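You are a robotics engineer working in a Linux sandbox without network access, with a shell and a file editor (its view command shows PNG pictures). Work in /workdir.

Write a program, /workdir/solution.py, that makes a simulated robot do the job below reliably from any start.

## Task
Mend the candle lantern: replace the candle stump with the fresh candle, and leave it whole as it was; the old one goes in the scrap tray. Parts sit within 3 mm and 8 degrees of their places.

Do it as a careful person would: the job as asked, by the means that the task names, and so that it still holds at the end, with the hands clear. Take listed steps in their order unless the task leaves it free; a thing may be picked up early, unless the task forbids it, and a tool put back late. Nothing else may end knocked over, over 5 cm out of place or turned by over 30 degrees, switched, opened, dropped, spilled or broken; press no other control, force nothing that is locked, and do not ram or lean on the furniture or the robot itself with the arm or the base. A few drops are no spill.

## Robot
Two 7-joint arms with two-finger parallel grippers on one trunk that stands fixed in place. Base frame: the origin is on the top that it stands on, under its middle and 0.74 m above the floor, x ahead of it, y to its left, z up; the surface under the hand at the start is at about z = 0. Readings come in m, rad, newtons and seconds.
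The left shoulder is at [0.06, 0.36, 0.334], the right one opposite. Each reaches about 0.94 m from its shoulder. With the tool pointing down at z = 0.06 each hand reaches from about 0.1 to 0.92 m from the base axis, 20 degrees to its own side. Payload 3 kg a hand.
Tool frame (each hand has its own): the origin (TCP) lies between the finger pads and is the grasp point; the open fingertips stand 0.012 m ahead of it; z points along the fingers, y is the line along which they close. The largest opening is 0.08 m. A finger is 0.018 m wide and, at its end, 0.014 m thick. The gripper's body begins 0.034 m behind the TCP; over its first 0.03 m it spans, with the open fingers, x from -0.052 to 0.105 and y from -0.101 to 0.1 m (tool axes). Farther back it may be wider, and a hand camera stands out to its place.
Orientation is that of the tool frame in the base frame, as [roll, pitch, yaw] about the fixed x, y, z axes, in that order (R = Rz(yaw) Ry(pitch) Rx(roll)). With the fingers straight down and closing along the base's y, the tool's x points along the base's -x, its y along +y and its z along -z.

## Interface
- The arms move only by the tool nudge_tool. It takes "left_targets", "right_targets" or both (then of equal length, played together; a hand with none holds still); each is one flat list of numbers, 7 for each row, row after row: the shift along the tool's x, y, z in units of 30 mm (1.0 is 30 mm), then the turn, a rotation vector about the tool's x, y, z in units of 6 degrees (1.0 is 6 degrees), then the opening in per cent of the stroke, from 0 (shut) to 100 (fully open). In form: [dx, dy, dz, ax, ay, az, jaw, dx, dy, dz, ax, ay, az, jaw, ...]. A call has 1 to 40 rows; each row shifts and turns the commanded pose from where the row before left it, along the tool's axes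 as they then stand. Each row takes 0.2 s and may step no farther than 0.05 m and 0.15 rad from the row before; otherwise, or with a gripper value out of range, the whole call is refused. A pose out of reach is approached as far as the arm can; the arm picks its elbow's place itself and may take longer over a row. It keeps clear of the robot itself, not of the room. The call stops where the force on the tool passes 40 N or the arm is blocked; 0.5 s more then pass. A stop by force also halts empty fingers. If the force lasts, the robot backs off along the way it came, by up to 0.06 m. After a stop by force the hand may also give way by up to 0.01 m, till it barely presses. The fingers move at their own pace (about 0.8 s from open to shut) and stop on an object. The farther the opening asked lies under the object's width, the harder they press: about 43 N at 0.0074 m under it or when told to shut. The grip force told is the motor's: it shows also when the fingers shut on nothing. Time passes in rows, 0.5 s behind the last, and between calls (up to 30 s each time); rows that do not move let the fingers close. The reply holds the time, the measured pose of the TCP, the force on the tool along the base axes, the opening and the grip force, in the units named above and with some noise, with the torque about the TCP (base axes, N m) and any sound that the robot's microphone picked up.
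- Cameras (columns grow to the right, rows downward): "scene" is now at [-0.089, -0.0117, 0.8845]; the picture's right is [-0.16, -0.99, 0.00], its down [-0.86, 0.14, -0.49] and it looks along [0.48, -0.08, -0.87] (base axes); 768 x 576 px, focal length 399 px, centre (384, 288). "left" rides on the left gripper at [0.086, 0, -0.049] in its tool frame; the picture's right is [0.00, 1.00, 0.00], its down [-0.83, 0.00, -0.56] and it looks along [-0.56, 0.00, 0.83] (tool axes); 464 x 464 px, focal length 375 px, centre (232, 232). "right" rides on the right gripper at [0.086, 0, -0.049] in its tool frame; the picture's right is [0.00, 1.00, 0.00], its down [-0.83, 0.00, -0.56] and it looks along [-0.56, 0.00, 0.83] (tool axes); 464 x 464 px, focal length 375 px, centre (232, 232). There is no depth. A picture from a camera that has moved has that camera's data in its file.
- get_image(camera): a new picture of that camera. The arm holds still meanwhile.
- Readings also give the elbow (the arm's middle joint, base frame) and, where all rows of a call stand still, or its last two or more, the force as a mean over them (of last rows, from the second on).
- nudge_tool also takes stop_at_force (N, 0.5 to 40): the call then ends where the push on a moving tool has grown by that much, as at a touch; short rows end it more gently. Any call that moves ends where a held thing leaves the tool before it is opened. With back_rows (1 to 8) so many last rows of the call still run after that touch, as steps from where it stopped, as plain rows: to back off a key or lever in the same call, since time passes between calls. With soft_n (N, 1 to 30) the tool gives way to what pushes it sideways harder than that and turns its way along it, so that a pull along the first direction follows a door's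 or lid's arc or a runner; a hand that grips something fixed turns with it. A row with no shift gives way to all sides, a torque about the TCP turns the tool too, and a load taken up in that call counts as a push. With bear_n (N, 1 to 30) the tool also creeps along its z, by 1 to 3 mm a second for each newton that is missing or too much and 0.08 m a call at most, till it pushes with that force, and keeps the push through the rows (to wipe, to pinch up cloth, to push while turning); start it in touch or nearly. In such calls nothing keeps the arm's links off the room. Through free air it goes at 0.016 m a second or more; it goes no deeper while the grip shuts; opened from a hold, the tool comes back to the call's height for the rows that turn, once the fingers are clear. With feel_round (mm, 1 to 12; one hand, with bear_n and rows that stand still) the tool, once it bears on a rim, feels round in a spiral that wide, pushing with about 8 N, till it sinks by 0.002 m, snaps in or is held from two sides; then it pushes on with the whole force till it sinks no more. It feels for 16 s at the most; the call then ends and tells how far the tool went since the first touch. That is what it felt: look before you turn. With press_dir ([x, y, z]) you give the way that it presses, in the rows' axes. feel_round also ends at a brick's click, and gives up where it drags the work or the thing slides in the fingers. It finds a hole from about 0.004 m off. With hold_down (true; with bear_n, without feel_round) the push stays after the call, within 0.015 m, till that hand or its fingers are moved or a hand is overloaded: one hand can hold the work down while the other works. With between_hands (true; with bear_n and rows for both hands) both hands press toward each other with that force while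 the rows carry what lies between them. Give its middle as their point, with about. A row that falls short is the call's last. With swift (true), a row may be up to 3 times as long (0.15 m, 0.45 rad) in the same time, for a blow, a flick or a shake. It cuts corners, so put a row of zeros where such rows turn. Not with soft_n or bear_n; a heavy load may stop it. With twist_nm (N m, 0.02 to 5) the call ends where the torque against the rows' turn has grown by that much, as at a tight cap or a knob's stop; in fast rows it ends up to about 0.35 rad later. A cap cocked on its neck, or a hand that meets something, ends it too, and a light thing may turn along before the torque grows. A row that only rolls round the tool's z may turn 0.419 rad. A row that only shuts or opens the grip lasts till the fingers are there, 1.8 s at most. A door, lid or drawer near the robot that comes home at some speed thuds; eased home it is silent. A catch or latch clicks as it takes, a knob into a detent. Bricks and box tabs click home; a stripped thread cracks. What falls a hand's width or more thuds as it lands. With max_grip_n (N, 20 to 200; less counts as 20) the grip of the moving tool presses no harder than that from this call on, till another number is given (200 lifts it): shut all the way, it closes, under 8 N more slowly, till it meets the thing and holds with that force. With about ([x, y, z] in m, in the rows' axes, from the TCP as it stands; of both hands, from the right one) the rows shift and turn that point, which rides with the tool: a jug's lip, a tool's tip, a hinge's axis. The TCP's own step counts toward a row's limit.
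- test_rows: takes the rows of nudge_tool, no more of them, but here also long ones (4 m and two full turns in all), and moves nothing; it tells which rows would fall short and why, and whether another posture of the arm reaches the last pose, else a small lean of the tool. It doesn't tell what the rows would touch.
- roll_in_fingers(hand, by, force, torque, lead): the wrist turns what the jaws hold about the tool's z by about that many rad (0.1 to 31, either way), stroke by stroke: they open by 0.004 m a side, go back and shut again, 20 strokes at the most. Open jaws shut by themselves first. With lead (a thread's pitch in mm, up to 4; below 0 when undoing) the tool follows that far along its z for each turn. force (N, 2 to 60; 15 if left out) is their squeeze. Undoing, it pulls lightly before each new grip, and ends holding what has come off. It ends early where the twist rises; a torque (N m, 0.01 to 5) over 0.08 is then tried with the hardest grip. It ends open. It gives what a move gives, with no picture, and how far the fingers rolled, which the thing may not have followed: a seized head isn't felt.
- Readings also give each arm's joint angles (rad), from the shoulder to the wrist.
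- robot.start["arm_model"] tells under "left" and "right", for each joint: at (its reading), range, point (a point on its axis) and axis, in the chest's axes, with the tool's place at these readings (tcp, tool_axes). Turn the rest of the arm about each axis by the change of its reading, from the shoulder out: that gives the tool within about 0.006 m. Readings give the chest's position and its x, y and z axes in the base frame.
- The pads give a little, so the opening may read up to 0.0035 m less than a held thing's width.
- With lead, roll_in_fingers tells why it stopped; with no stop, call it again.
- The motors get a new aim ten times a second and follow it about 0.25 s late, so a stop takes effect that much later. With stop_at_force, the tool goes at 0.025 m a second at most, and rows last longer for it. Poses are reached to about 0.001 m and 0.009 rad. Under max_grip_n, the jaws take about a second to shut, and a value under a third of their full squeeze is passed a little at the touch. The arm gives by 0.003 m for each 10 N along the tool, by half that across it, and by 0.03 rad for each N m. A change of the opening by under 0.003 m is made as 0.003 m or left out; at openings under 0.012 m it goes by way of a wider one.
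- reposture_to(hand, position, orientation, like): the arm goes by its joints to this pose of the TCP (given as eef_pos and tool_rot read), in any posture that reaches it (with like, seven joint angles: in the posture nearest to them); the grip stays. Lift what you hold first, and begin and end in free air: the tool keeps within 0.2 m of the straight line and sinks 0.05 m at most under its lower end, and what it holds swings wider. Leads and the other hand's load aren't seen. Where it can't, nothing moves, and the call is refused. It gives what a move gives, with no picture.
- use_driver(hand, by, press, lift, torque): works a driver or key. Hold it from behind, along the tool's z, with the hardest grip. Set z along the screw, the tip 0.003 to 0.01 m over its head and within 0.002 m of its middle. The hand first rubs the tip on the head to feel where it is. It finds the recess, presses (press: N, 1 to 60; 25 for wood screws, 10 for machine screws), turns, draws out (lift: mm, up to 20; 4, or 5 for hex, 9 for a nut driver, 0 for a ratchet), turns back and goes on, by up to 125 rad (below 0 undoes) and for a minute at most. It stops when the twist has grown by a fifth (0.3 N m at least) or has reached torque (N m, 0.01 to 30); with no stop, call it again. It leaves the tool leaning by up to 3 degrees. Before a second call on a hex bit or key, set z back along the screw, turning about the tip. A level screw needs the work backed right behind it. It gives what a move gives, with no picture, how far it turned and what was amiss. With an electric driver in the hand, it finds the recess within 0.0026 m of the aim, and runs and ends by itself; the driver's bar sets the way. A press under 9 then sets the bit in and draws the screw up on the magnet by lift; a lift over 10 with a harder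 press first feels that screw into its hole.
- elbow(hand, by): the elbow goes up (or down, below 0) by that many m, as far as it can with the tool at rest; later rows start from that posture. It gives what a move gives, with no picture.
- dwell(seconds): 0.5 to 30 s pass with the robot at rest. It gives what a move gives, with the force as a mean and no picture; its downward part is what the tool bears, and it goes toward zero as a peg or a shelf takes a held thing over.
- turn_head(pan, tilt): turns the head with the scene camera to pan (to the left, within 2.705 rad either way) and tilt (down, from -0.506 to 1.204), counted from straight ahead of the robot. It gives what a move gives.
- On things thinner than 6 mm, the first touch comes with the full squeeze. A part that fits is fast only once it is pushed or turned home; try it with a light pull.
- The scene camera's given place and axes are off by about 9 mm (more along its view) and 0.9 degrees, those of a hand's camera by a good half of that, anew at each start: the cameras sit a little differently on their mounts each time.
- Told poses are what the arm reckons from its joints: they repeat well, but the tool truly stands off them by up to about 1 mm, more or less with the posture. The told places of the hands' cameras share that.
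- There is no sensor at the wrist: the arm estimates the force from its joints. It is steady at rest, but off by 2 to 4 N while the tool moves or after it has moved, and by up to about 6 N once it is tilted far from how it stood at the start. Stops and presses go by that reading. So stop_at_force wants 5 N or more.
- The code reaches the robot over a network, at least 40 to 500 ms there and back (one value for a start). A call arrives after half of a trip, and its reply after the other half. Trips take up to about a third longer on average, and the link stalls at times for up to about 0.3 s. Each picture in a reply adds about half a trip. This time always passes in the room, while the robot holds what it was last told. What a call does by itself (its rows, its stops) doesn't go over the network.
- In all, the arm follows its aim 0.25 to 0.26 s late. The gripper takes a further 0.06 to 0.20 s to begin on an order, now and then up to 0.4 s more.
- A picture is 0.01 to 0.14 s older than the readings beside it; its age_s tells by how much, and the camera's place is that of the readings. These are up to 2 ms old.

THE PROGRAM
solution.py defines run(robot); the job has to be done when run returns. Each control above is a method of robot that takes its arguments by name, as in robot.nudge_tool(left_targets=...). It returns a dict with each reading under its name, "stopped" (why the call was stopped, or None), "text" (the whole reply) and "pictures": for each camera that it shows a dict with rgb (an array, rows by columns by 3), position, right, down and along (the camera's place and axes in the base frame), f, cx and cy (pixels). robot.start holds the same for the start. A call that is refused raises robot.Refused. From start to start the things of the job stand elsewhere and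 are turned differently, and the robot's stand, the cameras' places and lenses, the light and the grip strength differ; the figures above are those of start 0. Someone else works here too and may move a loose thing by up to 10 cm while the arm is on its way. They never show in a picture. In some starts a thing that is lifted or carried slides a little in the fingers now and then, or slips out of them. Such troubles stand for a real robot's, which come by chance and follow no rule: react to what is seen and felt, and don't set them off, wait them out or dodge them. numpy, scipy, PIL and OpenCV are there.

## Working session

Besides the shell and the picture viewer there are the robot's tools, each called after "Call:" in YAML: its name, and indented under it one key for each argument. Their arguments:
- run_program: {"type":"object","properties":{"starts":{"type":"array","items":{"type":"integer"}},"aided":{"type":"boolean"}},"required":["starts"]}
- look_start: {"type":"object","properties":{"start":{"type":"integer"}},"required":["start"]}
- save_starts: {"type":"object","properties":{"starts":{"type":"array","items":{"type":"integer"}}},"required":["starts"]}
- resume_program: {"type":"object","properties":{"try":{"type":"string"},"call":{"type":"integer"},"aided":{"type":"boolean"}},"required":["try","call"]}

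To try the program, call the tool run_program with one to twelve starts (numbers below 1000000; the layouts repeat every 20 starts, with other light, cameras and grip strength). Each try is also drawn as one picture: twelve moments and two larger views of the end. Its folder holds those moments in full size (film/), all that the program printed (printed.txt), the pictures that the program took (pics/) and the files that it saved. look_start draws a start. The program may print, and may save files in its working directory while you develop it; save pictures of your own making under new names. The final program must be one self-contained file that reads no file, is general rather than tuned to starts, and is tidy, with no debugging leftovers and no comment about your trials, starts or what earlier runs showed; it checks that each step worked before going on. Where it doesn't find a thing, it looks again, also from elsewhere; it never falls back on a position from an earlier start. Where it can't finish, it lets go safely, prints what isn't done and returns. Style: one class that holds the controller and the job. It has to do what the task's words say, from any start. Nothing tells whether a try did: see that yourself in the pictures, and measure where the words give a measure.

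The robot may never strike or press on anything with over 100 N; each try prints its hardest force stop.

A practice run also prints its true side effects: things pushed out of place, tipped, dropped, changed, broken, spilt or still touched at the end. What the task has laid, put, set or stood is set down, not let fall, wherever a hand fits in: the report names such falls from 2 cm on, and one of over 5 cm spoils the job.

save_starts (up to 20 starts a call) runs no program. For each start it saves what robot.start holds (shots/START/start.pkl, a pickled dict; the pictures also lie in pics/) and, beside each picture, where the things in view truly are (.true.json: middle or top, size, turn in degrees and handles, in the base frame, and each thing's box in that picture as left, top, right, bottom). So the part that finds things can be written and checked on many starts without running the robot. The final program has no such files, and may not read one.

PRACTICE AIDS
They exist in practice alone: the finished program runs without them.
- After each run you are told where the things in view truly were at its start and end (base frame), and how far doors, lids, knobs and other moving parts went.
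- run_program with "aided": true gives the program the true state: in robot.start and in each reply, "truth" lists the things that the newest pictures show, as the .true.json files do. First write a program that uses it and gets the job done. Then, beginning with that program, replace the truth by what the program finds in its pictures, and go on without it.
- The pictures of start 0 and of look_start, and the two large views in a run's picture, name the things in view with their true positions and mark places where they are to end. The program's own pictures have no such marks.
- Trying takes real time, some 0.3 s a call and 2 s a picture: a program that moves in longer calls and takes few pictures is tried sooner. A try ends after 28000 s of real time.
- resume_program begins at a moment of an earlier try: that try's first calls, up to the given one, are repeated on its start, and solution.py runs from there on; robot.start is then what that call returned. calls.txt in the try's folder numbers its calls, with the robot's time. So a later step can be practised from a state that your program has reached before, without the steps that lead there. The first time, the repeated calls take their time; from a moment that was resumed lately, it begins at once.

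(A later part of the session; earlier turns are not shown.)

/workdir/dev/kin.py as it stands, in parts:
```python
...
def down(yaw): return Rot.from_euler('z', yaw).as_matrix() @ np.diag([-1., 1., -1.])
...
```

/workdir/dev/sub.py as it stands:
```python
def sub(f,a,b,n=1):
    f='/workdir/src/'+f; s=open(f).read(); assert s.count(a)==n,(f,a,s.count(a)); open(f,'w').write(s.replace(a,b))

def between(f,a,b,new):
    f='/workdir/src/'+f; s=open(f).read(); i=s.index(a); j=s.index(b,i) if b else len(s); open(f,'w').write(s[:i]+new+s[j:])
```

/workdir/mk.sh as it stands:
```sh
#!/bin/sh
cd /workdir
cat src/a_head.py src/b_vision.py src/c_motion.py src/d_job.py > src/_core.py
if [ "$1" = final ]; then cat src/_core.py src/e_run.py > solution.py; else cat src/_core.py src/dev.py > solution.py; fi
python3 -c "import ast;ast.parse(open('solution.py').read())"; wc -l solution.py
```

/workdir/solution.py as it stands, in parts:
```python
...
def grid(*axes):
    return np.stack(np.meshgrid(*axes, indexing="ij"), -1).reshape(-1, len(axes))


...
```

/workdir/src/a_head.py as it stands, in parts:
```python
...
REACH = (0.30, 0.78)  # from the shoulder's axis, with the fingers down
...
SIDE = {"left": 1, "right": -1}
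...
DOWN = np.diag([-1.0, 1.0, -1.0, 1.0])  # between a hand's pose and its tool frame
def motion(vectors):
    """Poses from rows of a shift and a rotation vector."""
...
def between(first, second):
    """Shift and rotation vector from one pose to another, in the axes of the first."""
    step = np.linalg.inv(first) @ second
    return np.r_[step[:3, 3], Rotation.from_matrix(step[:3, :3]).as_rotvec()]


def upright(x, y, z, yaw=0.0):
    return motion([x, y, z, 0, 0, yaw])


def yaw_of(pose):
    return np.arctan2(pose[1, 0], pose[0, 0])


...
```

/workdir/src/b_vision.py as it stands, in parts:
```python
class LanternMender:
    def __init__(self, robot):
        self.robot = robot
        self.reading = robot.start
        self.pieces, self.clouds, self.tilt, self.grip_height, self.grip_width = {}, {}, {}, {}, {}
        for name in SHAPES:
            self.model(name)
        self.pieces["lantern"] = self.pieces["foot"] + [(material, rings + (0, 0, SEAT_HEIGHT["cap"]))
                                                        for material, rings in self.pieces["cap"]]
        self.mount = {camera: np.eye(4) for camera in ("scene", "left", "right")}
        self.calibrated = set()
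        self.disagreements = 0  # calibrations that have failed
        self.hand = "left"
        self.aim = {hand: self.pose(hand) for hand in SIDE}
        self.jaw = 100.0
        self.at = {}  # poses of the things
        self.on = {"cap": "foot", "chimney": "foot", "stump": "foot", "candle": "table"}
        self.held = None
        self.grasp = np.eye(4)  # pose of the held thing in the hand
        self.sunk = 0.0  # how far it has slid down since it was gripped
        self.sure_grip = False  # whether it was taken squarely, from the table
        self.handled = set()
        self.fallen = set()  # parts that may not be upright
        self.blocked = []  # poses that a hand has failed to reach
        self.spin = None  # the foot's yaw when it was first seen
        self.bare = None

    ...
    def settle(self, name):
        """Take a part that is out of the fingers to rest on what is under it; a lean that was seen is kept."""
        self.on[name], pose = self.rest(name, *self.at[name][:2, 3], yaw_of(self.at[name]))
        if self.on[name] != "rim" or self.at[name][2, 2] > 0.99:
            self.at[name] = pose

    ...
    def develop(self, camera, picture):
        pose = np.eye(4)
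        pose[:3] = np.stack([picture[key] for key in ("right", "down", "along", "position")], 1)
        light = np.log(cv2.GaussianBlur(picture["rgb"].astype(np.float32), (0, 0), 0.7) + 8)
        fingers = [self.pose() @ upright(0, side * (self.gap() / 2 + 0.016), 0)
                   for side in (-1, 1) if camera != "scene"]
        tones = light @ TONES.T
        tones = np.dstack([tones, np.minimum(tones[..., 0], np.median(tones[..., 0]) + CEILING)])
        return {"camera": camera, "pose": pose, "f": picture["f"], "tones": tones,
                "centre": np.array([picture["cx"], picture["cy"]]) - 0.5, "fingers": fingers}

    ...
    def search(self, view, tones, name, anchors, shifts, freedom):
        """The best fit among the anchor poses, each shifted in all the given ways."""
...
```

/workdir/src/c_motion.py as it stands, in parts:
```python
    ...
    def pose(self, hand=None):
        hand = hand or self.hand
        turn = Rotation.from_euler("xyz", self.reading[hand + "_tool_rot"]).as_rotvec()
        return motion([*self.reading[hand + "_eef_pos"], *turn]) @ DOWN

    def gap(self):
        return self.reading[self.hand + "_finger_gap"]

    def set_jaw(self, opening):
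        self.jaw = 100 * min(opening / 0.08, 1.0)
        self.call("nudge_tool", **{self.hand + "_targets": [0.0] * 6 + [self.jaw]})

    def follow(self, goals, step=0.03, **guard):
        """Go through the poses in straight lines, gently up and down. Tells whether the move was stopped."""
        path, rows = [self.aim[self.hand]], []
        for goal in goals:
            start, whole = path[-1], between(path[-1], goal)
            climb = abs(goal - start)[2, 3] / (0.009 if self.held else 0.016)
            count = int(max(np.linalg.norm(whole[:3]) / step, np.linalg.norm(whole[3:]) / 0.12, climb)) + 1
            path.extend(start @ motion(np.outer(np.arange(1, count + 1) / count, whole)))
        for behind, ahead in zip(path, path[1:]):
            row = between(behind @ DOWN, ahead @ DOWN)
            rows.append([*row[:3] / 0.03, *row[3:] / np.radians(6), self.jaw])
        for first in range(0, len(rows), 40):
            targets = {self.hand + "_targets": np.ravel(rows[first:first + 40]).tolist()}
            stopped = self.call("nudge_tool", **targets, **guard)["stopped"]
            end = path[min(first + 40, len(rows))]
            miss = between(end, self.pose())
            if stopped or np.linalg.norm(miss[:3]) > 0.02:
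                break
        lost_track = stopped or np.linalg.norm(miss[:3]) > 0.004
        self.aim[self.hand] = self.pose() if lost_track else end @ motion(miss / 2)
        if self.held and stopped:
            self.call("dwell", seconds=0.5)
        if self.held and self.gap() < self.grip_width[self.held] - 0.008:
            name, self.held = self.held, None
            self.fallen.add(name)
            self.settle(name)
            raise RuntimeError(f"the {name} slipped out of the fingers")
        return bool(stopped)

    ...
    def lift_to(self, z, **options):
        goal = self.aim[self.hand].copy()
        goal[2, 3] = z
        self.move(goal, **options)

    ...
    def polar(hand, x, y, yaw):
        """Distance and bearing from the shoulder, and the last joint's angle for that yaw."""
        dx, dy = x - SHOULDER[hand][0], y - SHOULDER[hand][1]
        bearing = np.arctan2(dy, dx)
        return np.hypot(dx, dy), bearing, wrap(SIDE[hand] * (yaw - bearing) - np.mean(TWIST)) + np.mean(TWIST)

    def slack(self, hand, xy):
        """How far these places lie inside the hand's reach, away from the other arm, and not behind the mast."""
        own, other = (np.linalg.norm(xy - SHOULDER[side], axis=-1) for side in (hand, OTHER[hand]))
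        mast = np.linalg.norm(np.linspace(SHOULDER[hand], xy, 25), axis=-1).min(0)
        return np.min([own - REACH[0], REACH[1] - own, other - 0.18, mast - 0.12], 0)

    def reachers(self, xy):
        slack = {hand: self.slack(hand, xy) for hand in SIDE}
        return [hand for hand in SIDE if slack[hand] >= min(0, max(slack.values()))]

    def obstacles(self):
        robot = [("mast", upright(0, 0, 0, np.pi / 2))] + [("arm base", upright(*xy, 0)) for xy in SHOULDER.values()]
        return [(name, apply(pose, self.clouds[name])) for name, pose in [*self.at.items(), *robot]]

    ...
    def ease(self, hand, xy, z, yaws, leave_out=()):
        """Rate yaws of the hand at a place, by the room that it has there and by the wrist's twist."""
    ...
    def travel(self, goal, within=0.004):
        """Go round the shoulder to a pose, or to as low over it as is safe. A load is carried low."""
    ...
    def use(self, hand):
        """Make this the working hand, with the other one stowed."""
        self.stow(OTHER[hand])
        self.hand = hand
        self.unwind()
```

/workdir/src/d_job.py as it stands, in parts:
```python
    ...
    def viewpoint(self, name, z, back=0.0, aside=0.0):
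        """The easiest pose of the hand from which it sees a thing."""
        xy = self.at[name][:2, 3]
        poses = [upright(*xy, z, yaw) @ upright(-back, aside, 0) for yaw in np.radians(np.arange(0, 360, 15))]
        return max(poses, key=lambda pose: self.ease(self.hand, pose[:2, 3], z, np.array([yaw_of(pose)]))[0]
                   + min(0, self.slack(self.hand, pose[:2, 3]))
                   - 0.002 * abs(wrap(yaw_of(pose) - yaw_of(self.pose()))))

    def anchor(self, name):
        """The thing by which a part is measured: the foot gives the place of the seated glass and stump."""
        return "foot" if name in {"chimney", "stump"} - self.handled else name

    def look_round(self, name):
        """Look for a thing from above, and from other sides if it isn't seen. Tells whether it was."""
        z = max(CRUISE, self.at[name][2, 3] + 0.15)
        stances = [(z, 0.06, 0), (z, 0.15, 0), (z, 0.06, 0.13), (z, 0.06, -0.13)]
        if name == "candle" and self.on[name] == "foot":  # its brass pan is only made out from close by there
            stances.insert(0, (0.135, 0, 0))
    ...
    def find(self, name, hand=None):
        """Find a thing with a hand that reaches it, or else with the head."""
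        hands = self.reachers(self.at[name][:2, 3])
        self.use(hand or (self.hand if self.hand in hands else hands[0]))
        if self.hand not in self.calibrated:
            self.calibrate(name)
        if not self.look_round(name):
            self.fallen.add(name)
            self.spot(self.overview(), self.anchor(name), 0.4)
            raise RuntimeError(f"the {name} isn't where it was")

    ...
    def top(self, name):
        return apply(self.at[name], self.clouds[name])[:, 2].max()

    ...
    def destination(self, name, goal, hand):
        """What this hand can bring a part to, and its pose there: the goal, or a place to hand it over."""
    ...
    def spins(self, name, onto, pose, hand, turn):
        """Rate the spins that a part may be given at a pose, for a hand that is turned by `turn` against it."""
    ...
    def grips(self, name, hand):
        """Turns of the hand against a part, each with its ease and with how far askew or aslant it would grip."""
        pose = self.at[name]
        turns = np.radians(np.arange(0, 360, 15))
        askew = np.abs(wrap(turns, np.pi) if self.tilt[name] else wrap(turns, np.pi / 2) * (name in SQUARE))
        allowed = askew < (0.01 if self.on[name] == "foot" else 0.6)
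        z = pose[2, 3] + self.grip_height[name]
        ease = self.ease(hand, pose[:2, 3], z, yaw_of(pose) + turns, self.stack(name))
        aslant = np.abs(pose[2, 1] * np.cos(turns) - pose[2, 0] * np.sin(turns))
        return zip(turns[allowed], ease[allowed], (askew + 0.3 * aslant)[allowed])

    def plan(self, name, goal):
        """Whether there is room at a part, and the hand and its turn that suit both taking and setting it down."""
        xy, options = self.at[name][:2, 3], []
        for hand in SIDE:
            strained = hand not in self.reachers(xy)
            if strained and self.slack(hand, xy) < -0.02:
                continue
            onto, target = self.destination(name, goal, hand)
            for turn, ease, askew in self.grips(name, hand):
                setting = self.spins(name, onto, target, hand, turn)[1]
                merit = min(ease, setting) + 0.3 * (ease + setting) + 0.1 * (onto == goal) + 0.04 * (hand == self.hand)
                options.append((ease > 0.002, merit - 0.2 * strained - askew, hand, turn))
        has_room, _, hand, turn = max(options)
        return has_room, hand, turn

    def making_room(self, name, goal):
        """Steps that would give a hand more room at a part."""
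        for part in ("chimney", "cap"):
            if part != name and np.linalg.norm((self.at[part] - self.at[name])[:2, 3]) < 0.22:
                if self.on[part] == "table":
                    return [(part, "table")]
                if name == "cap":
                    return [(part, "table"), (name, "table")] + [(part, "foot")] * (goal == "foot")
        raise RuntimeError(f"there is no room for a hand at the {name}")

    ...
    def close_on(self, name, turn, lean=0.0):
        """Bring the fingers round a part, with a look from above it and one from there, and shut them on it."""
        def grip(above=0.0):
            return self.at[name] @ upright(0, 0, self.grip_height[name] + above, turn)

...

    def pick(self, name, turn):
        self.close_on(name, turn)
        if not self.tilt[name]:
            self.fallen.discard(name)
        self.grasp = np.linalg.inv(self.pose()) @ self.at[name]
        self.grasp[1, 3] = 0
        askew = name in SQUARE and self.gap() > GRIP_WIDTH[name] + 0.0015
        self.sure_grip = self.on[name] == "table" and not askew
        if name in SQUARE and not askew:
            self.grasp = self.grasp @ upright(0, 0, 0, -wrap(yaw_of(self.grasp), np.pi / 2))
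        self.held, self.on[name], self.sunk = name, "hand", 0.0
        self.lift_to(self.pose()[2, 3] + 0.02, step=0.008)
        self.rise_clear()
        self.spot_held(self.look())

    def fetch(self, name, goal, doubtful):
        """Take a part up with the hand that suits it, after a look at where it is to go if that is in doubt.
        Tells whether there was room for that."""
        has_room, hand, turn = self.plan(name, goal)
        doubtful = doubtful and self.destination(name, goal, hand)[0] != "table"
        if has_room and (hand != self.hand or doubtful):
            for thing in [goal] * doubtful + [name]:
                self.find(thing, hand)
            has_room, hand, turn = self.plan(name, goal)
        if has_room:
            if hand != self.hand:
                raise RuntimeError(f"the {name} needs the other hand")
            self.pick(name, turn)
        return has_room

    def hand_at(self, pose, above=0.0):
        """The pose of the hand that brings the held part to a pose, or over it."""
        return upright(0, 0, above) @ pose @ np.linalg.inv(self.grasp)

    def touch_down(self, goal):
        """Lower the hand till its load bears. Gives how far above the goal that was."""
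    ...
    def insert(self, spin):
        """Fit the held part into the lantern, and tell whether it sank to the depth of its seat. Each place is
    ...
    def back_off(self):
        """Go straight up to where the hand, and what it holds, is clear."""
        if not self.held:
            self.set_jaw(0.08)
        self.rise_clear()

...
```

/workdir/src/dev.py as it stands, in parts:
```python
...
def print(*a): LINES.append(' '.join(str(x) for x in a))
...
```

```bash
cd /workdir && grep -h "TRUE MOVE" runs/0*/dev.txt | python3 -c "
import sys,re,numpy as np,collections
c=collections.Counter()
for l in sys.stdin:
    m=re.search(r'MOVE (\w+) \[(.*?)\] -> \[(.*?)\]',l)
    a,b=(np.array(x.split(),float) for x in m.groups()[1:])
    if np.hypot(*(a-b)[:2])>25 and abs(a[2]-b[2])<1: c[m.group(1)]+=1
print(c)"; grep -h "has moved by\|isn't where" runs/0*/printed.txt runs/0*/dev.txt | sed 's/by 0.*//' | sort | uniq -c
python3 - <<'E'
import sys; sys.path.insert(0,'dev')
from sub import *
sub('a_head.py','''        self.aim = {hand: self.pose(hand) for hand in SIDE}
''','''        self.lean = {hand: np.eye(4) for hand in SIDE}  # of the real hand against its pose
        self.aim = {hand: self.pose(hand) for hand in SIDE}
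''')
sub('b_vision.py','''        fingers = [self.pose() @ upright(0, side * (self.gap() / 2 + 0.016), 0)
''','''        fingers = [self.pose() @ self.lean[self.hand] @ upright(0, side * (self.gap() / 2 + 0.016), 0)
''')
sub('c_motion.py','''        return motion([*self.reading[hand + "_eef_pos"], *turn]) @ DOWN
''','''        return motion([*self.reading[hand + "_eef_pos"], *turn]) @ DOWN @ np.linalg.inv(self.lean[hand])

    def set_lean(self, angle):
        """Have the empty hand lean about the line of its fingers, from its next upright pose on."""
        lean = motion([0, 0, 0.01 * abs(angle), 0, angle, 0])
        self.aim[self.hand] = self.aim[self.hand] @ self.lean[self.hand] @ np.linalg.inv(lean)
        self.lean[self.hand] = lean
''')
sub('c_motion.py','''        path, rows = [self.aim[self.hand]], []
''','''        path, rows, tool = [self.aim[self.hand]], [], self.lean[self.hand] @ DOWN
''')
sub('c_motion.py','between(behind @ DOWN, ahead @ DOWN)','between(behind @ tool, ahead @ tool)')
sub('c_motion.py','''    def reachers(self, xy):
''','''    def stretch(self, hand, xy):
        """The lean by which a hand that looks away from its shoulder gets to a place too near or too far."""
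        distance = self.polar(hand, *xy, 0)[0]
        return 0.3 * np.sign(np.clip(distance, *REACH) - distance)

    def reachers(self, xy):
''')
sub('d_job.py','''        hands = self.reachers(self.at[name][:2, 3])
        self.use(''','''        hands = self.reachers(self.at[name][:2, 3])
        self.set_lean(0)
        self.use(''')
sub('d_job.py','''        """Turns of the hand against a part, each with its ease and with how far askew or aslant it would grip."""''','''        """Turns of the hand against a part, each with its ease and with how awkward a grip it would give."""''')
sub('d_job.py','''        return zip(turns[allowed], ease[allowed], (askew + 0.3 * aslant)[allowed])
''','''        astray = np.abs(self.polar(hand, *pose[:2, 3], yaw_of(pose) + turns)[2] * self.stretch(hand, pose[:2, 3]))
        return zip(turns[allowed], ease[allowed], (askew + 0.3 * aslant + 0.3 * astray)[allowed])
''')
sub('d_job.py','''            if strained and self.slack(hand, xy) < -0.02:''','''            if strained and self.slack(hand, xy) < -0.02 - 0.1 * abs(self.stretch(hand, xy)):''')
sub('d_job.py','''for turn, ease, askew in self.grips(name, hand):''','''for turn, ease, awkward in self.grips(name, hand):''')
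sub('d_job.py','''merit - 0.2 * strained - askew, hand''','''merit - 0.2 * strained - awkward, hand''')
sub('d_job.py','''    def pick(self, name, turn):
        self.close_on(name, turn)
''','''    def pick(self, name, turn):
        lean = self.stretch(self.hand, self.at[name][:2, 3])
        self.set_lean(lean)
        self.close_on(name, turn)
''')
sub('d_job.py','''self.on[name] == "table" and not askew
''','''self.on[name] == "table" and not askew and not lean
''')
E
./mk.sh; cat src/chaos.py
```

```text
Counter({'candle': 13, 'chimney': 9, 'cap': 9, 'stump': 1})
     12 Bringing the candle to the foot: the candle has moved 
     14 Bringing the candle to the foot: the candle isn't where it was.
      2 Bringing the candle to the foot: the foot has moved 
      5 Bringing the cap to the foot: the cap has moved 
      1 Bringing the cap to the foot: the foot has moved 
      2 Bringing the cap to the table: the cap has moved 
     16 Bringing the cap to the table: the cap isn't where it was.
     12 Bringing the chimney to the foot: the chimney has moved 
      1 Bringing the chimney to the foot: the chimney isn't where it was.
      3 Bringing the chimney to the table: the chimney has moved 
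      2 Bringing the stump to the tray: the stump has moved 
      1 candle to foot: the candle has moved 
      9 candle to foot: the foot has moved 
     13 cap to table: the cap isn't where it was
      1 chimney to foot: the chimney has moved 
      1 chimney to table: the chimney has moved 
      7 stump to tray: the tray has moved 
1231 solution.py
# practice only: lets go of the held part at chosen places
class Chaos(Dev):
    def __init__(s, robot):
        super().__init__(robot)
        s.rng = np.random.default_rng(int(abs(robot.start['left_eef_pos'][0] * 1e4 + robot.start['right_eef_pos'][1] * 1e4 + robot.start['pictures']['scene']['rgb'][::50, ::50].sum())))
        s.todo = CHAOS(s.rng); s.goal = None; print('   chaos', s.todo)
    def place(s, goal):
        s.goal = goal; return super().place(goal)
    def follow(s, goals, step=0.03, **g):
        for item in s.todo:
            name, goal, ref, lo, hi = item
            if s.held == name and s.goal == goal and len(goals) > 3:
                pts = [a @ motion(between(a, b) * f) for a, b in zip(goals, goals[1:]) for f in (0, .25, .5, .75)]
                if ref == 'foot': d = [np.linalg.norm((p - s.at['foot'])[:2, 3]) for p in pts]
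                else: d = [(np.abs(between(s.at['tray'], p)[:2]) - (0.1, 0.065)).max() for p in pts]
                ok = [i for i, x in enumerate(d) if lo < x < hi]
                if ok:
                    i = s.rng.choice(ok); s.todo.remove(item)
                    super().follow(list(goals[:i // 4 + 1]) + [pts[i]], step)
                    print(f'   [{s.n}] CHAOS drop', item, round(d[i], 3), 'z', s.at[name][2, 3].round(3))
                    s.set_jaw(0.08); s.call('dwell', seconds=1.0); s.lift_to_plain = None
                    s.held = None; s.fell(name) if hasattr(s, 'fell') else s.settle(name)
                    raise RuntimeError(f'the {name} slipped out of the fingers')
        return super().follow(goals, step, **g)
Dev = ChaosTraceback (most recent call last):
  File "<stdin>", line 3, in <module>
  File "/workdir/dev/sub.py", line 2, in sub
    f='/workdir/src/'+f; s=open(f).read(); assert s.count(a)==n,(f,a,s.count(a)); open(f,'w').write(s.replace(a,b))
                                                  ^^^^^^^^^^^^^
AssertionError: ('/workdir/src/a_head.py', '        self.aim = {hand: self.pose(hand) for hand in SIDE}\n', 0)
```

```bash
cd /workdir && python3 - <<'E'
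import sys; sys.path.insert(0,'dev')
from sub import *
sub('b_vision.py','''        self.aim = {hand: self.pose(hand) for hand in SIDE}
''','''        self.lean = {hand: np.eye(4) for hand in SIDE}  # of the real hand against its pose
        self.aim = {hand: self.pose(hand) for hand in SIDE}
''')
sub('b_vision.py','''        fingers = [self.pose() @ upright(0, side * (self.gap() / 2 + 0.016), 0)
''','''        fingers = [self.pose() @ self.lean[self.hand] @ upright(0, side * (self.gap() / 2 + 0.016), 0)
''')
sub('c_motion.py','''        return motion([*self.reading[hand + "_eef_pos"], *turn]) @ DOWN
''','''        return motion([*self.reading[hand + "_eef_pos"], *turn]) @ DOWN @ np.linalg.inv(self.lean[hand])

    def set_lean(self, angle):
        """Have the empty hand lean about the line of its fingers, from its next upright pose on."""
        lean = motion([0, 0, 0.01 * abs(angle), 0, angle, 0])
        self.aim[self.hand] = self.aim[self.hand] @ self.lean[self.hand] @ np.linalg.inv(lean)
        self.lean[self.hand] = lean
''')
sub('c_motion.py','''        path, rows = [self.aim[self.hand]], []
''','''        path, rows, tool = [self.aim[self.hand]], [], self.lean[self.hand] @ DOWN
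''')
sub('c_motion.py','between(behind @ DOWN, ahead @ DOWN)','between(behind @ tool, ahead @ tool)')
sub('c_motion.py','''    def reachers(self, xy):
''','''    def stretch(self, hand, xy):
        """The lean by which a hand that looks away from its shoulder gets to a place too near or too far."""
        distance = self.polar(hand, *xy, 0)[0]
        return 0.3 * np.sign(np.clip(distance, *REACH) - distance)

    def reachers(self, xy):
''')
sub('d_job.py','''        hands = self.reachers(self.at[name][:2, 3])
        self.use(''','''        hands = self.reachers(self.at[name][:2, 3])
        self.set_lean(0)
        self.use(''')
sub('d_job.py','''        """Turns of the hand against a part, each with its ease and with how far askew or aslant it would grip."""''','''        """Turns of the hand against a part, each with its ease and with how awkward a grip it would give."""''')
sub('d_job.py','''        return zip(turns[allowed], ease[allowed], (askew + 0.3 * aslant)[allowed])
''','''        astray = np.abs(self.polar(hand, *pose[:2, 3], yaw_of(pose) + turns)[2] * self.stretch(hand, pose[:2, 3]))
        return zip(turns[allowed], ease[allowed], (askew + 0.3 * aslant + 0.3 * astray)[allowed])
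''')
sub('d_job.py','''            if strained and self.slack(hand, xy) < -0.02:''','''            if strained and self.slack(hand, xy) < -0.02 - 0.1 * abs(self.stretch(hand, xy)):''')
sub('d_job.py','''for turn, ease, askew in self.grips(name, hand):''','''for turn, ease, awkward in self.grips(name, hand):''')
sub('d_job.py','''merit - 0.2 * strained - askew, hand''','''merit - 0.2 * strained - awkward, hand''')
sub('d_job.py','''    def pick(self, name, turn):
        self.close_on(name, turn)
''','''    def pick(self, name, turn):
        lean = self.stretch(self.hand, self.at[name][:2, 3])
        self.set_lean(lean)
        self.close_on(name, turn)
''')
sub('d_job.py','''self.on[name] == "table" and not askew
''','''self.on[name] == "table" and not askew and not lean
''')
E
cat > src/chaos3.py <<'E'
# practice only: before a part goes back to the foot, it is stood in the zone that neither upright hand reaches
class Chaos(Dev):
    def __init__(s, robot):
        super().__init__(robot)
        s.rng = np.random.default_rng(int(abs(robot.start['left_eef_pos'][0] * 1e4 + robot.start['right_eef_pos'][1] * 1e4 + robot.start['pictures']['scene']['rgb'][::50, ::50].sum())))
        s.todo = ['candle', 'chimney', 'cap']
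    def strand(s, name):
        s.find(name); xy = s.at[name][:2, 3]; hand = 'left' if s.slack('left', xy) > 0 else 'right'
        s.find(name, hand)
        g = grid(np.arange(.2, .4, .005), np.arange(.3, .55, .005)); l, r = s.slack('left', g), s.slack('right', g)
        tree = KDTree(np.vstack([c[:, :2] for n, c in s.obstacles() if n != name and n != 'arm base']))
        ok = g[(l < -0.005) & (r < -0.005) & ((l if hand == 'left' else r) > -0.05) & (tree.query(g)[0] > 0.085)]
        if not len(ok): print('   CHAOS no place'); return
        to = ok[s.rng.integers(len(ok))]; s.set_lean(s.stretch(hand, to))
        turn = max(s.grips(name, hand), key=lambda g: g[1] - g[2])[0]
        keep = s.stretch; lean = keep(hand, to); s.stretch = lambda *a: lean
        try: s.pick(name, turn)
        finally: del s.stretch
        goal = upright(*to, -s.grasp[2, 3], s.polar(hand, *to, 0)[1] + s.rng.uniform(-.4, .4)); s.travel(upright(0, 0, 0.02) @ goal); s.touch_down(goal)
        s.held = None; s.settle(name); s.set_jaw(0.08); s.lift_to(s.top(name) + 0.07)
        print(f'   [{s.n}] CHAOS stranded', name, to * 1000, hand, s.slack('left', to) * 1000, s.slack('right', to) * 1000)
    def transfer(s, name, goal):
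        if goal == 'foot' and name in s.todo:
            s.todo.remove(name)
            try: s.strand(name)
            except RuntimeError as e: print('   CHAOS failed', e); s.back_off()
        return super().transfer(name, goal)
Dev = Chaos
E
./mk.sh; cat solution.py src/chaos3.py > /tmp/s.py; mv /tmp/s.py solution.py; python3 -c "import ast;ast.parse(open('solution.py').read())"
```

```text
1247 solution.py
```

Call:
run_program:
  starts: [221,222,224,226,229,230]
  aided: true

```text
start 221: the program ran to its end; ended at 703 s after 351 calls; force stops 0; side effects: none; picture: runs/037_start221/film.png
truly, at the start (base frame, m): lantern foot middle [0.349, -0.02, 0.013], turned -151.0 degrees; fresh candle middle [0.194, 0.221, 0.032], turned -85.0 degrees; glass chimney middle [0.349, -0.02, 0.104], turned -151.0 degrees; smoke cap middle [0.349, -0.02, 0.209], turned -151.0 degrees; candle stump middle [0.349, -0.02, 0.045], turned -151.0 degrees; scrap tray top [0.26, -0.31, 0.004], turned -90.0 degrees; leaflet middle [0.583, -0.129, 0.133], turned -84.0 degrees
truly, at the end (base frame, m): lantern foot middle [0.35, -0.02, 0.013], turned -151.0 degrees; fresh candle middle [0.349, -0.02, 0.048], turned -151.0 degrees; glass chimney middle [0.35, -0.019, 0.104], turned -151.0 degrees; smoke cap middle [0.351, -0.019, 0.209], turned -154.0 degrees; candle stump middle [0.262, -0.273, 0.033], turned 134.0 degrees; scrap tray top [0.26, -0.31, 0.004], turned -90.0 degrees; leaflet middle [0.583, -0.129, 0.133], turned -84.0 degrees

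start 222: the program ran to its end; ended at 728 s after 378 calls; force stops 0; side effects: none; picture: runs/037_start222/film.png
truly, at the start (base frame, m): lantern foot middle [0.394, 0.107, 0.013], turned -97.0 degrees; fresh candle middle [0.22, 0.229, 0.032], turned 24.0 degrees; glass chimney middle [0.394, 0.107, 0.104], turned -97.0 degrees; smoke cap middle [0.394, 0.107, 0.209], turned -97.0 degrees; candle stump middle [0.394, 0.107, 0.045], turned -97.0 degrees; scrap tray top [0.31, -0.21, 0.004], turned -90.0 degrees; leaflet middle [0.615, 0.141, 0.133], turned -89.0 degrees
truly, at the end (base frame, m): lantern foot middle [0.394, 0.107, 0.013], turned -97.0 degrees; fresh candle middle [0.394, 0.107, 0.048], turned -7.0 degrees; glass chimney middle [0.393, 0.107, 0.104], turned -97.0 degrees; smoke cap middle [0.394, 0.108, 0.209], turned -98.0 degrees; candle stump middle [0.311, -0.21, 0.033], turned 104.0 degrees; scrap tray top [0.31, -0.21, 0.004], turned -90.0 degrees; leaflet middle [0.615, 0.141, 0.133], turned -89.0 degrees

start 224: the program ran to its end; ended at 710 s after 355 calls; force stops 0; side effects: none; picture: runs/037_start224/film.png
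truly, at the start (base frame, m): lantern foot middle [0.37, -0.111, 0.013], turned -42.0 degrees; fresh candle middle [0.337, 0.09, 0.032], turned 134.0 degrees; glass chimney middle [0.37, -0.111, 0.104], turned -42.0 degrees; smoke cap middle [0.37, -0.111, 0.209], turned -42.0 degrees; candle stump middle [0.37, -0.111, 0.045], turned -42.0 degrees; scrap tray top [0.31, -0.41, 0.004], turned -90.0 degrees; leaflet middle [0.617, 0.0, 0.133], turned -100.0 degrees; scrap tray middle [0.31, -0.41, 0.013], turned -90.0 degrees
truly, at the end (base frame, m): lantern foot middle [0.37, -0.111, 0.013], turned -42.0 degrees; fresh candle middle [0.37, -0.11, 0.048], turned 138.0 degrees; glass chimney middle [0.37, -0.111, 0.104], turned -41.0 degrees; smoke cap middle [0.37, -0.111, 0.209], turned -48.0 degrees; candle stump middle [0.311, -0.375, 0.033], turned -45.0 degrees; scrap tray top [0.31, -0.41, 0.004], turned -90.0 degrees; leaflet middle [0.617, 0.0, 0.133], turned -100.0 degrees

start 226: the program ran to its end; ended at 799 s after 492 calls; force stops 0; side effects: none; picture: runs/037_start226/film.png
truly, at the start (base frame, m): lantern foot middle [0.277, 0.003, 0.013], turned -50.0 degrees; fresh candle middle [0.253, 0.222, 0.032], turned 171.0 degrees; glass chimney middle [0.277, 0.003, 0.104], turned -50.0 degrees; smoke cap middle [0.277, 0.003, 0.209], turned -50.0 degrees; candle stump middle [0.277, 0.003, 0.045], turned -50.0 degrees; scrap tray top [0.26, -0.26, 0.004], turned -90.0 degrees; leaflet middle [0.544, 0.077, 0.133], turned -100.0 degrees
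truly, at the end (base frame, m): lantern foot middle [0.277, 0.003, 0.013], turned -50.0 degrees; fresh candle middle [0.277, 0.003, 0.048], turned -51.0 degrees; glass chimney middle [0.277, 0.004, 0.104], turned -51.0 degrees; smoke cap middle [0.278, 0.004, 0.209], turned -51.0 degrees; candle stump middle [0.261, -0.259, 0.033], turned -75.0 degrees; scrap tray top [0.26, -0.26, 0.004], turned -90.0 degrees; leaflet middle [0.544, 0.077, 0.133], turned -100.0 degrees

start 229: the program ran to its end; ended at 746 s after 391 calls; force stops 0; side effects: none; picture: runs/037_start229/film.png
truly, at the start (base frame, m): lantern foot middle [0.355, 0.017, 0.013], turned -13.0 degrees; fresh candle middle [0.367, 0.185, 0.032], turned 137.0 degrees; glass chimney middle [0.355, 0.017, 0.104], turned -13.0 degrees; smoke cap middle [0.355, 0.017, 0.209], turned -13.0 degrees; candle stump middle [0.355, 0.017, 0.045], turned -13.0 degrees; scrap tray top [0.31, -0.31, 0.004], turned -90.0 degrees; leaflet middle [0.579, -0.059, 0.133], turned -81.0 degrees; scrap tray middle [0.31, -0.31, 0.013], turned -90.0 degrees
truly, at the end (base frame, m): lantern foot middle [0.355, 0.017, 0.013], turned -13.0 degrees; fresh candle middle [0.355, 0.017, 0.048], turned 167.0 degrees; glass chimney middle [0.354, 0.016, 0.104], turned -13.0 degrees; smoke cap middle [0.354, 0.016, 0.209], turned -4.0 degrees; candle stump middle [0.31, -0.309, 0.033], turned -75.0 degrees; scrap tray top [0.31, -0.31, 0.004], turned -90.0 degrees; leaflet middle [0.579, -0.059, 0.133], turned -81.0 degrees

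start 230: the program ran to its end; ended at 1822 s after 533 calls; force stops 0; side effects: none; picture: runs/037_start230/film.png
truly, at the start (base frame, m): lantern foot middle [0.176, -0.106, 0.013], turned -114.0 degrees; fresh candle middle [0.316, 0.174, 0.032], turned -78.0 degrees; glass chimney middle [0.176, -0.106, 0.104], turned -114.0 degrees; smoke cap middle [0.176, -0.106, 0.209], turned -114.0 degrees; candle stump middle [0.176, -0.106, 0.045], turned -114.0 degrees; leaflet middle [0.524, -0.14, 0.133], turned -109.0 degrees
truly, at the end (base frame, m): lantern foot middle [0.176, -0.106, 0.013], turned -114.0 degrees; fresh candle middle [0.176, -0.106, 0.048], turned 156.0 degrees; glass chimney middle [0.31, 0.424, 0.088], turned -17.0 degrees; smoke cap middle [0.4, 0.308, 0.026], turned -113.0 degrees
```

```bash
cd /workdir && for s in 221 222 224 226 229 230; do echo "#### $s"; grep -h "NOTE\|STOP\|Bringing\|Stopped\|CHAOS\|^==\|sink\|picked\|TRUE" runs/037_start$s/dev.txt | awk '/== candle/{p=1} p' | grep -v "TRUE SLIDE.*tilt 0 0.*gap 0.0[0-5]" | cut -c1-170 | head -42; done
```

```text
#### 221
== candle -> foot call 136 t=313.8 real 130
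   [151] picked  candle right gap 0.05 [ -0.   -1.  -38.3] q [ 1.1  0.6  0.3  2.  -0.3  0.6 -0.1]
   [196] picked  chimney left gap 0.054 [  -0.6    0.  -157.1] q [-0.1 -0.1  0.5  2.6 -0.1  0.9 -0.6]
   [201] CHAOS stranded chimney [340. 400.] left -17.157287525380816 -29.938269252663517
== chimney -> foot call 201 t=441.0 real 177
   [217] picked  chimney left gap 0.0537 [   0.     0.  -157.4] q [-0.4 -0.4  0.3  2.9  0.2  1.  -0.1]
   [237] picked  chimney left gap 0.0537 [   0.2    0.  -157.1] q [-0.2 -0.4  0.1  2.9  0.1  0.6 -0.7]
   [273] picked  cap left gap 0.0151 [  0.2   0.  -48.5] q [ 0.5  0.4  0.7  2.4 -0.2  0.7  0.8]
   [282] CHAOS stranded cap [290. 505.] left -28.10847751354939 -115.05586417832048
== cap -> foot call 282 t=588.4 real 237
   [296] picked  cap left gap 0.0151 [  0.1   0.  -48.3] q [-2.  -0.8  1.7  2.8  1.1  1.  -0.7]
   [316] picked  cap left gap 0.0154 [ -0.1   0.  -48.3] q [-2.2 -0.3  2.   2.8  1.   0.4 -1.6]
   [318] !!! TRUE SLIDE cap [ -1.3   0.6 -21.8] -> [ -1.4   0.5 -25.1] yaw 0 tilt 0 1 hand [346.7 -20.5 264.1] gap 0.0151
#### 222
== candle -> foot call 141 t=315.7 real 140
   [146] NOTE right hand out of reach, approached as far as the arm can row 20 (row 20: the arm would meet the other arm; short by 0.002 m and 0.087 rad)
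Bringing the candle to the foot: the right hand fell 0.052 m short.
   [155] NOTE right hand out of reach, approached as far as the arm can row 20 (row 20: the arm would meet the other arm; short by 0.003 m and 0.105 rad)
Bringing the candle to the foot: the right hand fell 0.054 m short.
   [164] NOTE right hand out of reach, approached as far as the arm can row 20 (row 20: the arm would meet the other arm; short by 0.003 m and 0.105 rad)
Bringing the candle to the foot: the right hand fell 0.054 m short.
   [183] !!! TRUE MOVE candle [270. 402.  32.] -> [272. 392.  32.] yaw 18 tilt 0 0 hand [269.9 403.7  38.1] gap 0.054
   [186] picked  candle right gap 0.054 [ -0.    0.  -38.1] q [ 0.9  1.   0.6  1.3 -0.4  0.7 -0.6]
   [207] picked  candle right gap 0.0499 [  0.1   1.3 -38.3] q [-0.4  0.4  0.6  2.5 -0.6  0.4  0. ]
   [247] picked  chimney left gap 0.0535 [   0.1    0.  -156.8] q [-0.4 -0.2  0.5  2.7 -0.1  0.9 -0.6]
   [252] CHAOS stranded chimney [340. 395.] left -17.82097880955058 -25.248408877658225
== chimney -> foot call 252 t=532.2 real 216
   [265] picked  chimney left gap 0.0538 [   0.     0.  -157.1] q [-0.5 -0.5  0.4  2.8  0.2  1.  -0.1]
   [285] picked  chimney left gap 0.0538 [   0.3    0.  -157.2] q [-0.3 -0.4  0.2  2.9  0.1  0.6 -0.8]
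   [319] picked  cap left gap 0.0149 [ -0.    0.  -48.4] q [-0.1  0.2  1.   2.7  0.1  0.4  0.9]
   [325] CHAOS stranded cap [325. 445.] left -21.701598998484894 -67.49631267634449
== cap -> foot call 325 t=646.8 real 265
   [338] picked  cap left gap 0.0149 [ -0.1   0.  -48.7] q [-1.8 -0.6  1.7  2.8  1.   0.9 -0.6]
   [358] picked  cap left gap 0.0151 [  0.6   0.  -48.4] q [-2.3 -0.3  2.   2.8  0.9  0.3 -1.3]
#### 224
== candle -> foot call 144 t=305.9 real 146
   [159] picked  candle left gap 0.0496 [  0.    0.5 -38.1] q [-2.1 -1.3  1.7  2.8  1.4  1.5 -0.7]
   [183] picked  candle left gap 0.0496 [  0.    0.9 -38. ] q [-0.4  0.3  0.   2.5 -0.   0.3 -1.2]
   [219] picked  chimney left gap 0.0537 [   0.4    0.  -156.5] q [-0.3  0.   0.5  2.4 -0.2  1.  -0.5]
   [224] CHAOS stranded chimney [310. 395.] left -47.56188877271311 -15.314403239373164
== chimney -> foot call 224 t=447.9 real 202
   [256] picked  chimney right gap 0.0537 [   0.4    0.  -156.7] q [ 1.   0.8  0.3  1.3 -0.3  0.7  0. ]
   [278] picked  chimney right gap 0.0537 [   1.     0.  -156.8] q [ 0.9  0.8  0.4  1.3 -0.3  1.1 -0.5]
   [318] picked  cap left gap 0.015 [  0.    0.  -48.8] q [1.1 0.3 0.1 2.4 0.2 0.7 0.5]
   [319] t=651.5 STOP stopped in row 23 (left hand): the held thing left the tool; the commanded pose is now the z 0.0722 gap 0.0
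   [319] !!! TRUE SLIDE cap [ -0.3  -0.2 -22.7] -> [-12.4 -52.2 -46.3] yaw -5 tilt 0 0 hand [394.9 196.   72.2] gap 0.0
   CHAOS failed the cap slipped out of the fingers
== cap -> foot call 322 t=655.7 real 276
   [335] picked  cap left gap 0.015 [  0.3   0.  -48.5] q [ 1.   0.2 -0.3  2.7  0.2  0.3 -0.8]
#### 226
== candle -> foot call 144 t=314.7 real 141
   [149] NOTE right hand out of reach, approached as far as the arm can row 1 (row 1: the arm would meet the other arm; short by 0.01 m and 0.0 rad)
Bringing the candle to the foot: the right hand fell 0.061 m short.
   [168] !!! TRUE MOVE candle [306. 393.  32.] -> [301. 394.  32.] yaw 13 tilt 0 0 hand [307.7 394.6  37.9] gap 0.0509
   [171] picked SLID candle right gap 0.0508 [  0.3  -0.7 -42.4] q [ 0.8  1.4  1.1  1.  -1.5  1.3  1.6]
   [182] !!! TRUE MOVE candle [338. 155.  32.] -> [358. 175.  32.] yaw -1 tilt 0 0 hand [339.6 154.  110.9] gap 0.0797
   [183] !!! TRUE MOVE candle [358. 175.  32.] -> [381. 199.  32.] yaw 0 tilt 0 0 hand [339.4 154.9 112.2] gap 0.0797
Bringing the candle to the foot: the candle has moved by 0.063 m.
   [205] picked  candle right gap 0.0499 [ -0.5   0.1 -38.3] q [ 1.1  0.7 -0.1  1.8  0.1  0.7  0.6]
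   [363] picked  chimney left gap 0.0538 [  -0.4    0.  -157. ] q [-0.5 -0.2  0.4  2.6 -0.1  0.9 -0.5]
   [368] CHAOS stranded chimney [250. 550.] left -31.299423149111718 -149.62357973536822
== chimney -> foot call 368 t=615.1 real 264
   [381] picked  chimney left gap 0.0538 [  -0.1    0.  -157.2] q [-0.8 -0.5  0.1  2.9  0.1  1.   0.1]
   [404] picked  chimney left gap 0.0536 [  -0.7    0.  -157. ] q [-0.5 -0.3 -0.1  2.8 -0.   0.6 -0.7]
   [440] picked  cap left gap 0.0151 [ -0.6   0.  -48.9] q [ 0.8  1.1  0.3  1.  -0.1  1.3  0.7]
   [442] NOTE left hand out of reach, approached as far as the arm can row 9 (row 9: the arm is stretched; short by 0.009 m and 0.0 rad)
   CHAOS failed the left hand fell 0.857 m short
== cap -> foot call 442 t=722.5 real 309
   [443] NOTE left hand out of reach, approached as far as the arm can row 8 (row 8: the arm is stretched; short by 0.011 m and 0.0 rad)
Bringing the cap to the foot: the left hand fell 0.182 m short.
   [445] NOTE left hand out of reach, approached as far as the arm can row 14 (row 14: the arm would meet the other arm; short by 0.015 m and 0.052 rad)
Bringing the cap to the foot: the left hand fell 0.290 m short.
   [446] NOTE left hand out of reach, approached as far as the arm can row 2 (row 2: the arm would meet the other arm; short by 0.028 m and 0.0 rad)
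Bringing the cap to the foot: the left hand fell 0.261 m short.
   [455] NOTE left hand out of reach, approached as far as the arm can row 7 (row 7: the arm is stretched; short by 0.007 m and 0.0 rad)
   [473] picked  cap left gap 0.0151 [ -0.1   0.  -48.7] q [ 0.8  0.9  0.3  1.4 -0.3  0.9 -1.5]
#### 229
== candle -> foot call 118 t=244.1 real 115
   [121] !!! TRUE MOVE candle [315. 430.  32.] -> [307. 508.  32.] yaw 1 tilt 0 0 hand [312.2 430.4 112.6] gap 0.0798
   [122] !!! TRUE MOVE candle [307. 508.  32.] -> [304. 527.  32.] yaw 0 tilt 0 0 hand [312.2 430.4 112.8] gap 0.0798
Bringing the candle to the foot: the candle has moved by 0.098 m.
   [144] picked SLID candle left gap 0.0498 [  0.5   0.4 -61. ] q [-1.2  0.   0.6  2.8 -0.   0.6  0. ]
   [145] t=304.9 STOP stopped in row 2 (left hand): the held thing left the tool; the commanded pose is now the  z 0.0859 gap 0.008
Bringing the candle to the foot: the candle slipped out of the fingers.
   [168] picked  candle left gap 0.0499 [  0.3   1.  -37.9] q [-1.2  0.   0.6  2.8 -0.   0.6  0. ]
   [190] picked  candle left gap 0.0498 [ -0.    0.4 -38.2] q [-1.2  0.1  0.6  2.9 -0.3  0.2 -0.5]
   [225] picked  chimney left gap 0.0536 [  -0.3    0.  -156.7] q [-0.1  0.4  0.3  1.9 -0.4  1.  -0.9]
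   [230] CHAOS stranded chimney [345. 415.] left -9.741494525999983 -45.74209048588551
== chimney -> foot call 230 t=456.6 real 195
   [244] picked  chimney left gap 0.0538 [   0.1    0.  -157.1] q [-0.3 -0.4  0.1  2.8  0.   1.  -0.1]
   [265] picked  chimney left gap 0.0531 [  -0.2    0.  -157. ] q [-0.2 -0.4 -0.1  2.9 -0.1  0.6 -0.6]
   [302] picked  cap left gap 0.0149 [ -0.2   0.  -48.5] q [ 0.7  0.4  0.6  2.4 -0.5  0.8 -0.1]
   [309] CHAOS stranded cap [245. 530.] left -48.75310947197753 -129.0242020980522
== cap -> foot call 309 t=589.6 real 250
   [321] t=616.1 STOP stopped in row 3 (left hand): the held thing left the tool; the commanded pose is now the  z 0.0682 gap 0.0
Bringing the cap to the foot: the cap slipped out of the fingers.
   [344] picked  cap left gap 0.0149 [  0.1   0.  -48.5] q [-1.7 -0.1  1.   3.   0.2  0.5 -0.2]
   [367] picked  cap left gap 0.015 [  0.1   0.  -48.4] q [-1.3  0.1  0.7  2.8 -0.4  0.2 -0.5]
   [370] !!! TRUE SLIDE cap [  1.7   0.3 -26.2] -> [  1.7   0.3 -30.2] yaw 1 tilt 1 1 hand [352.3  17.  262.2] gap 0.0149
#### 230
== candle -> foot call 127 t=274.9 real 121
   [141] picked  candle left gap 0.0499 [  0.2   0.4 -38. ] q [-1.7 -0.6  1.7  2.8  0.9  0.8 -0.6]
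   [166] picked  candle left gap 0.0499 [ -0.1  -0.1 -37.7] q [-2.1 -0.3  2.1  2.8  0.9  0.3 -2.1]
   [206] picked  chimney left gap 0.0533 [  -0.1    0.  -157.1] q [-0.   0.1  0.4  2.3 -0.3  1.  -0.5]
   [211] CHAOS stranded chimney [310. 425.] left -41.68817293821003 -43.847680096266494
== chimney -> foot call 211 t=420.9 real 178
Bringing the chimney to the foot: the chimney needs the other hand.
Bringing the chimney to the foot: the chimney needs the other hand.
Bringing the chimney to the foot: the chimney needs the other hand.
Bringing the chimney to the foot: the chimney needs the other hand.
Bringing the chimney to the foot: the chimney needs the other hand.
Bringing the chimney to the foot: the chimney needs the other hand.
Bringing the chimney to the foot: the chimney needs the other hand.
Bringing the chimney to the foot: the chimney needs the other hand.
Bringing the chimney to the foot: the chimney needs the other hand.
Bringing the chimney to the foot: the chimney needs the other hand.
Bringing the chimney to the foot: the chimney needs the other hand.
Bringing the chimney to the foot: the chimney needs the other hand.
Bringing the chimney to the foot: the chimney needs the other hand.
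Bringing the chimney to the foot: the chimney needs the other hand.
Bringing the chimney to the foot: the chimney needs the other hand.
Bringing the chimney to the foot: the chimney needs the other hand.
Bringing the chimney to the foot: the chimney needs the other hand.
Bringing the chimney to the foot: the chimney needs the other hand.
Stopped: couldn't bring the chimney to the foot.
   [529] NOTE right hand out of reach, approached as far as the arm can row 3 (row 3: the arm is stretched; short by 0.016 m and 0.0 rad)
   [531] NOTE right hand out of reach, approached as far as the arm can row 1 (row 1: the arm is stretched; short by 0.009 m and 0.0 rad)
   [533] NOTE right hand out of reach, approached as far as the arm can row 1 (row 1: the arm is stretched; short by 0.007 m and 0.0 rad)
```

```bash
cd /workdir && awk '/\[205\] picked/{p=1} /\[363\] picked/{exit} p' runs/037_start226/dev.txt | cut -c1-170 | head -70
```

```text
   [205] picked  candle right gap 0.0499 [ -0.5   0.1 -38.3] q [ 1.1  0.7 -0.1  1.8  0.1  0.7  0.6]
   [207] held candle [0.6, 0.6, 0.6, 0.36, 0.36] d=[ 0.  -1.1  0. ] err [-0.5  1.1  0.3] yaw -0.1 tilt 0.4/0 gap 0.0499
   [207] ['insert', 'insert'] spot foot True  [0.84] err [ 1.5 -0.  -0.5] yaw -0.4 tilt 0.0/0 z=0.099
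   [213] held candle [0.54, 0.54, 0.53, 0.23, 0.23] d=[ 0.  -0.3  0. ] err [0.1 2.1 0.1] yaw 0.5 tilt 0.1/0 gap 0.0499
   [213] ['insert', 'insert'] spot foot True  [0.92] err [ 1.7 -0.2 -0.5] yaw -0.9 tilt 0.0/0 z=0.072
   [215] probe candle [ 0.2 -0.1  2. ] CAUGHT
   [221] probe candle [0.6 0.  1.8] CAUGHT
   [226] probe candle [-0.2 -0.1  1.9] CAUGHT
   [231] probe candle [-0.3 -0.1  2. ] CAUGHT
   [237] probe candle [ 0.3 -0.3  1.6] CAUGHT
   [243] probe candle [ 0.1 -0.1  1.8] CAUGHT
   [247] probe candle [-0.2  0.1  2.1] CAUGHT
   [254] probe candle [0.4 0.  1.8] CAUGHT
   [260] probe candle [-0.2 -0.3  1.4] CAUGHT
   [267] probe candle [ 0.3 -0.2  1.7] CAUGHT
   [272] probe candle [-0.3  0.2  2.1] CAUGHT
   [276] probe candle [ 0.1 -0.4  1.9] CAUGHT
   [283] probe candle [ 0.2 -0.4  2.2] CAUGHT
   [289] probe candle [ 0.1 -0.1  1.3] CAUGHT
   [295] probe candle [ 0.1 -0.3  1.9] CAUGHT
   [302] probe candle [ 0.  -0.4  2.2] CAUGHT
   [308] probe candle [-0.4 -0.3  1.8] CAUGHT
   [312] probe candle [0.1 0.  1.5] CAUGHT
   [319] probe candle [ 0.5 -0.3  2.1] CAUGHT
   [325] probe candle [ 0.2 -0.7  2. ] CAUGHT
   [331] probe candle [ 0.4 -0.1  2.1] CAUGHT
   [335] probe candle [ 0.1  0.2 -0.3] FREE
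   [337] touch 0.1 candle err [ -1.9   3.4 -17.9] yaw -0.3 tilt 0.4/0 at [275.7   4.1  54.3] xy off [ 0.1 -0.1]
   [342] ['look_round', 'find'] spot foot True  [0.64] err [ 1.4 -0.2 -0.5] yaw -0.9 tilt 0.0/0 z=0.135
   [342] ['look_round', 'find'] spot candle True  [0.67] err [ 1. -0.  0.] yaw -0.3 tilt 0.0/0 z=0.135
   [350] ['look_round', 'find'] spot chimney True  [0.93] err [ 0.8  0.4 -0.5] yaw -40.1 tilt 0.0/0 z=0.321
   [352] ['look_round', 'find'] spot chimney True  [0.94] err [ 0.6  0.5 -0.5] yaw -40.1 tilt 0.0/0 z=0.322
   [355] ['close_on', 'pick'] spot chimney True  [0.96] err [ 0.8  0.5 -0.5] yaw -40.1 tilt 0.0/0 z=0.225
   [358] ['close_on', 'pick'] spot chimney True  [0.93] err [ 0.8  0.6 -0.5] yaw -40.1 tilt 0.0/0 z=0.157
   [363] held chimney [0.93, 0.93, 0.94, 0.94, 0.7] d=[0. 0. 0.] err [ 0.2 -0.2  0. ] yaw -40.2 tilt 0.0/0 gap 0.0538
```

```bash
cd /workdir && python3 - <<'E'
import sys; sys.path.insert(0,'dev')
from sub import *
between('d_job.py','    def plan(','    def making_room','''    def plan(self, name, goal, hands):
        """Whether there is room at a part, and the hand and its turn that suit both taking and setting it down."""
        options = []
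        for hand in hands:
            strained = hand not in self.reachers(self.at[name][:2, 3])
            onto, target = self.destination(name, goal, hand)
            for turn, ease, awkward in self.grips(name, hand):
                setting = self.spins(name, onto, target, hand, turn)[1]
                merit = min(ease, setting) + 0.3 * (ease + setting) + 0.1 * (onto == goal) + 0.04 * (hand == self.hand)
                options.append((ease > 0.002, merit - 0.2 * strained - awkward, hand, turn))
        has_room, _, hand, turn = max(options)
        return has_room, hand, turn

''')
between('d_job.py','''        has_room, hand, turn = self.plan(name, goal)
        doubtful''','''    def hand_at''','''        xy = self.at[name][:2, 3]
        hands = [hand for hand in SIDE if self.slack(hand, xy) > (-0.05 if self.stretch(hand, xy) else -0.02)]
        has_room, hand, turn = self.plan(name, goal, hands or self.reachers(xy))
        doubtful = doubtful and self.destination(name, goal, hand)[0] != "table"
        if has_room and (hand != self.hand or doubtful):
            for thing in [goal] * doubtful + [name]:
                self.find(thing, hand)
            if np.linalg.norm(self.at[name][:2, 3] - xy) > 0.02:
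                raise RuntimeError(f"the {name} has moved")
            has_room, _, turn = self.plan(name, goal, [hand])
        if has_room:
            self.pick(name, turn)
        return has_room

''')
E
grep -n "self.plan(" src/[a-d]_*.py src/chaos*.py src/dev.py; sed -n '/def fetch/,/def hand_at/p' src/d_job.py
```

```text
src/d_job.py:337:        has_room, hand, turn = self.plan(name, goal, hands or self.reachers(xy))
src/d_job.py:344:            has_room, _, turn = self.plan(name, goal, [hand])
    def fetch(self, name, goal, doubtful):
        """Take a part up with the hand that suits it, after a look at where it is to go if that is in doubt.
        Tells whether there was room for that."""
        xy = self.at[name][:2, 3]
        hands = [hand for hand in SIDE if self.slack(hand, xy) > (-0.05 if self.stretch(hand, xy) else -0.02)]
        has_room, hand, turn = self.plan(name, goal, hands or self.reachers(xy))
        doubtful = doubtful and self.destination(name, goal, hand)[0] != "table"
        if has_room and (hand != self.hand or doubtful):
            for thing in [goal] * doubtful + [name]:
                self.find(thing, hand)
            if np.linalg.norm(self.at[name][:2, 3] - xy) > 0.02:
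                raise RuntimeError(f"the {name} has moved")
            has_room, _, turn = self.plan(name, goal, [hand])
        if has_room:
            self.pick(name, turn)
        return has_room

    def hand_at(self, pose, above=0.0):
```

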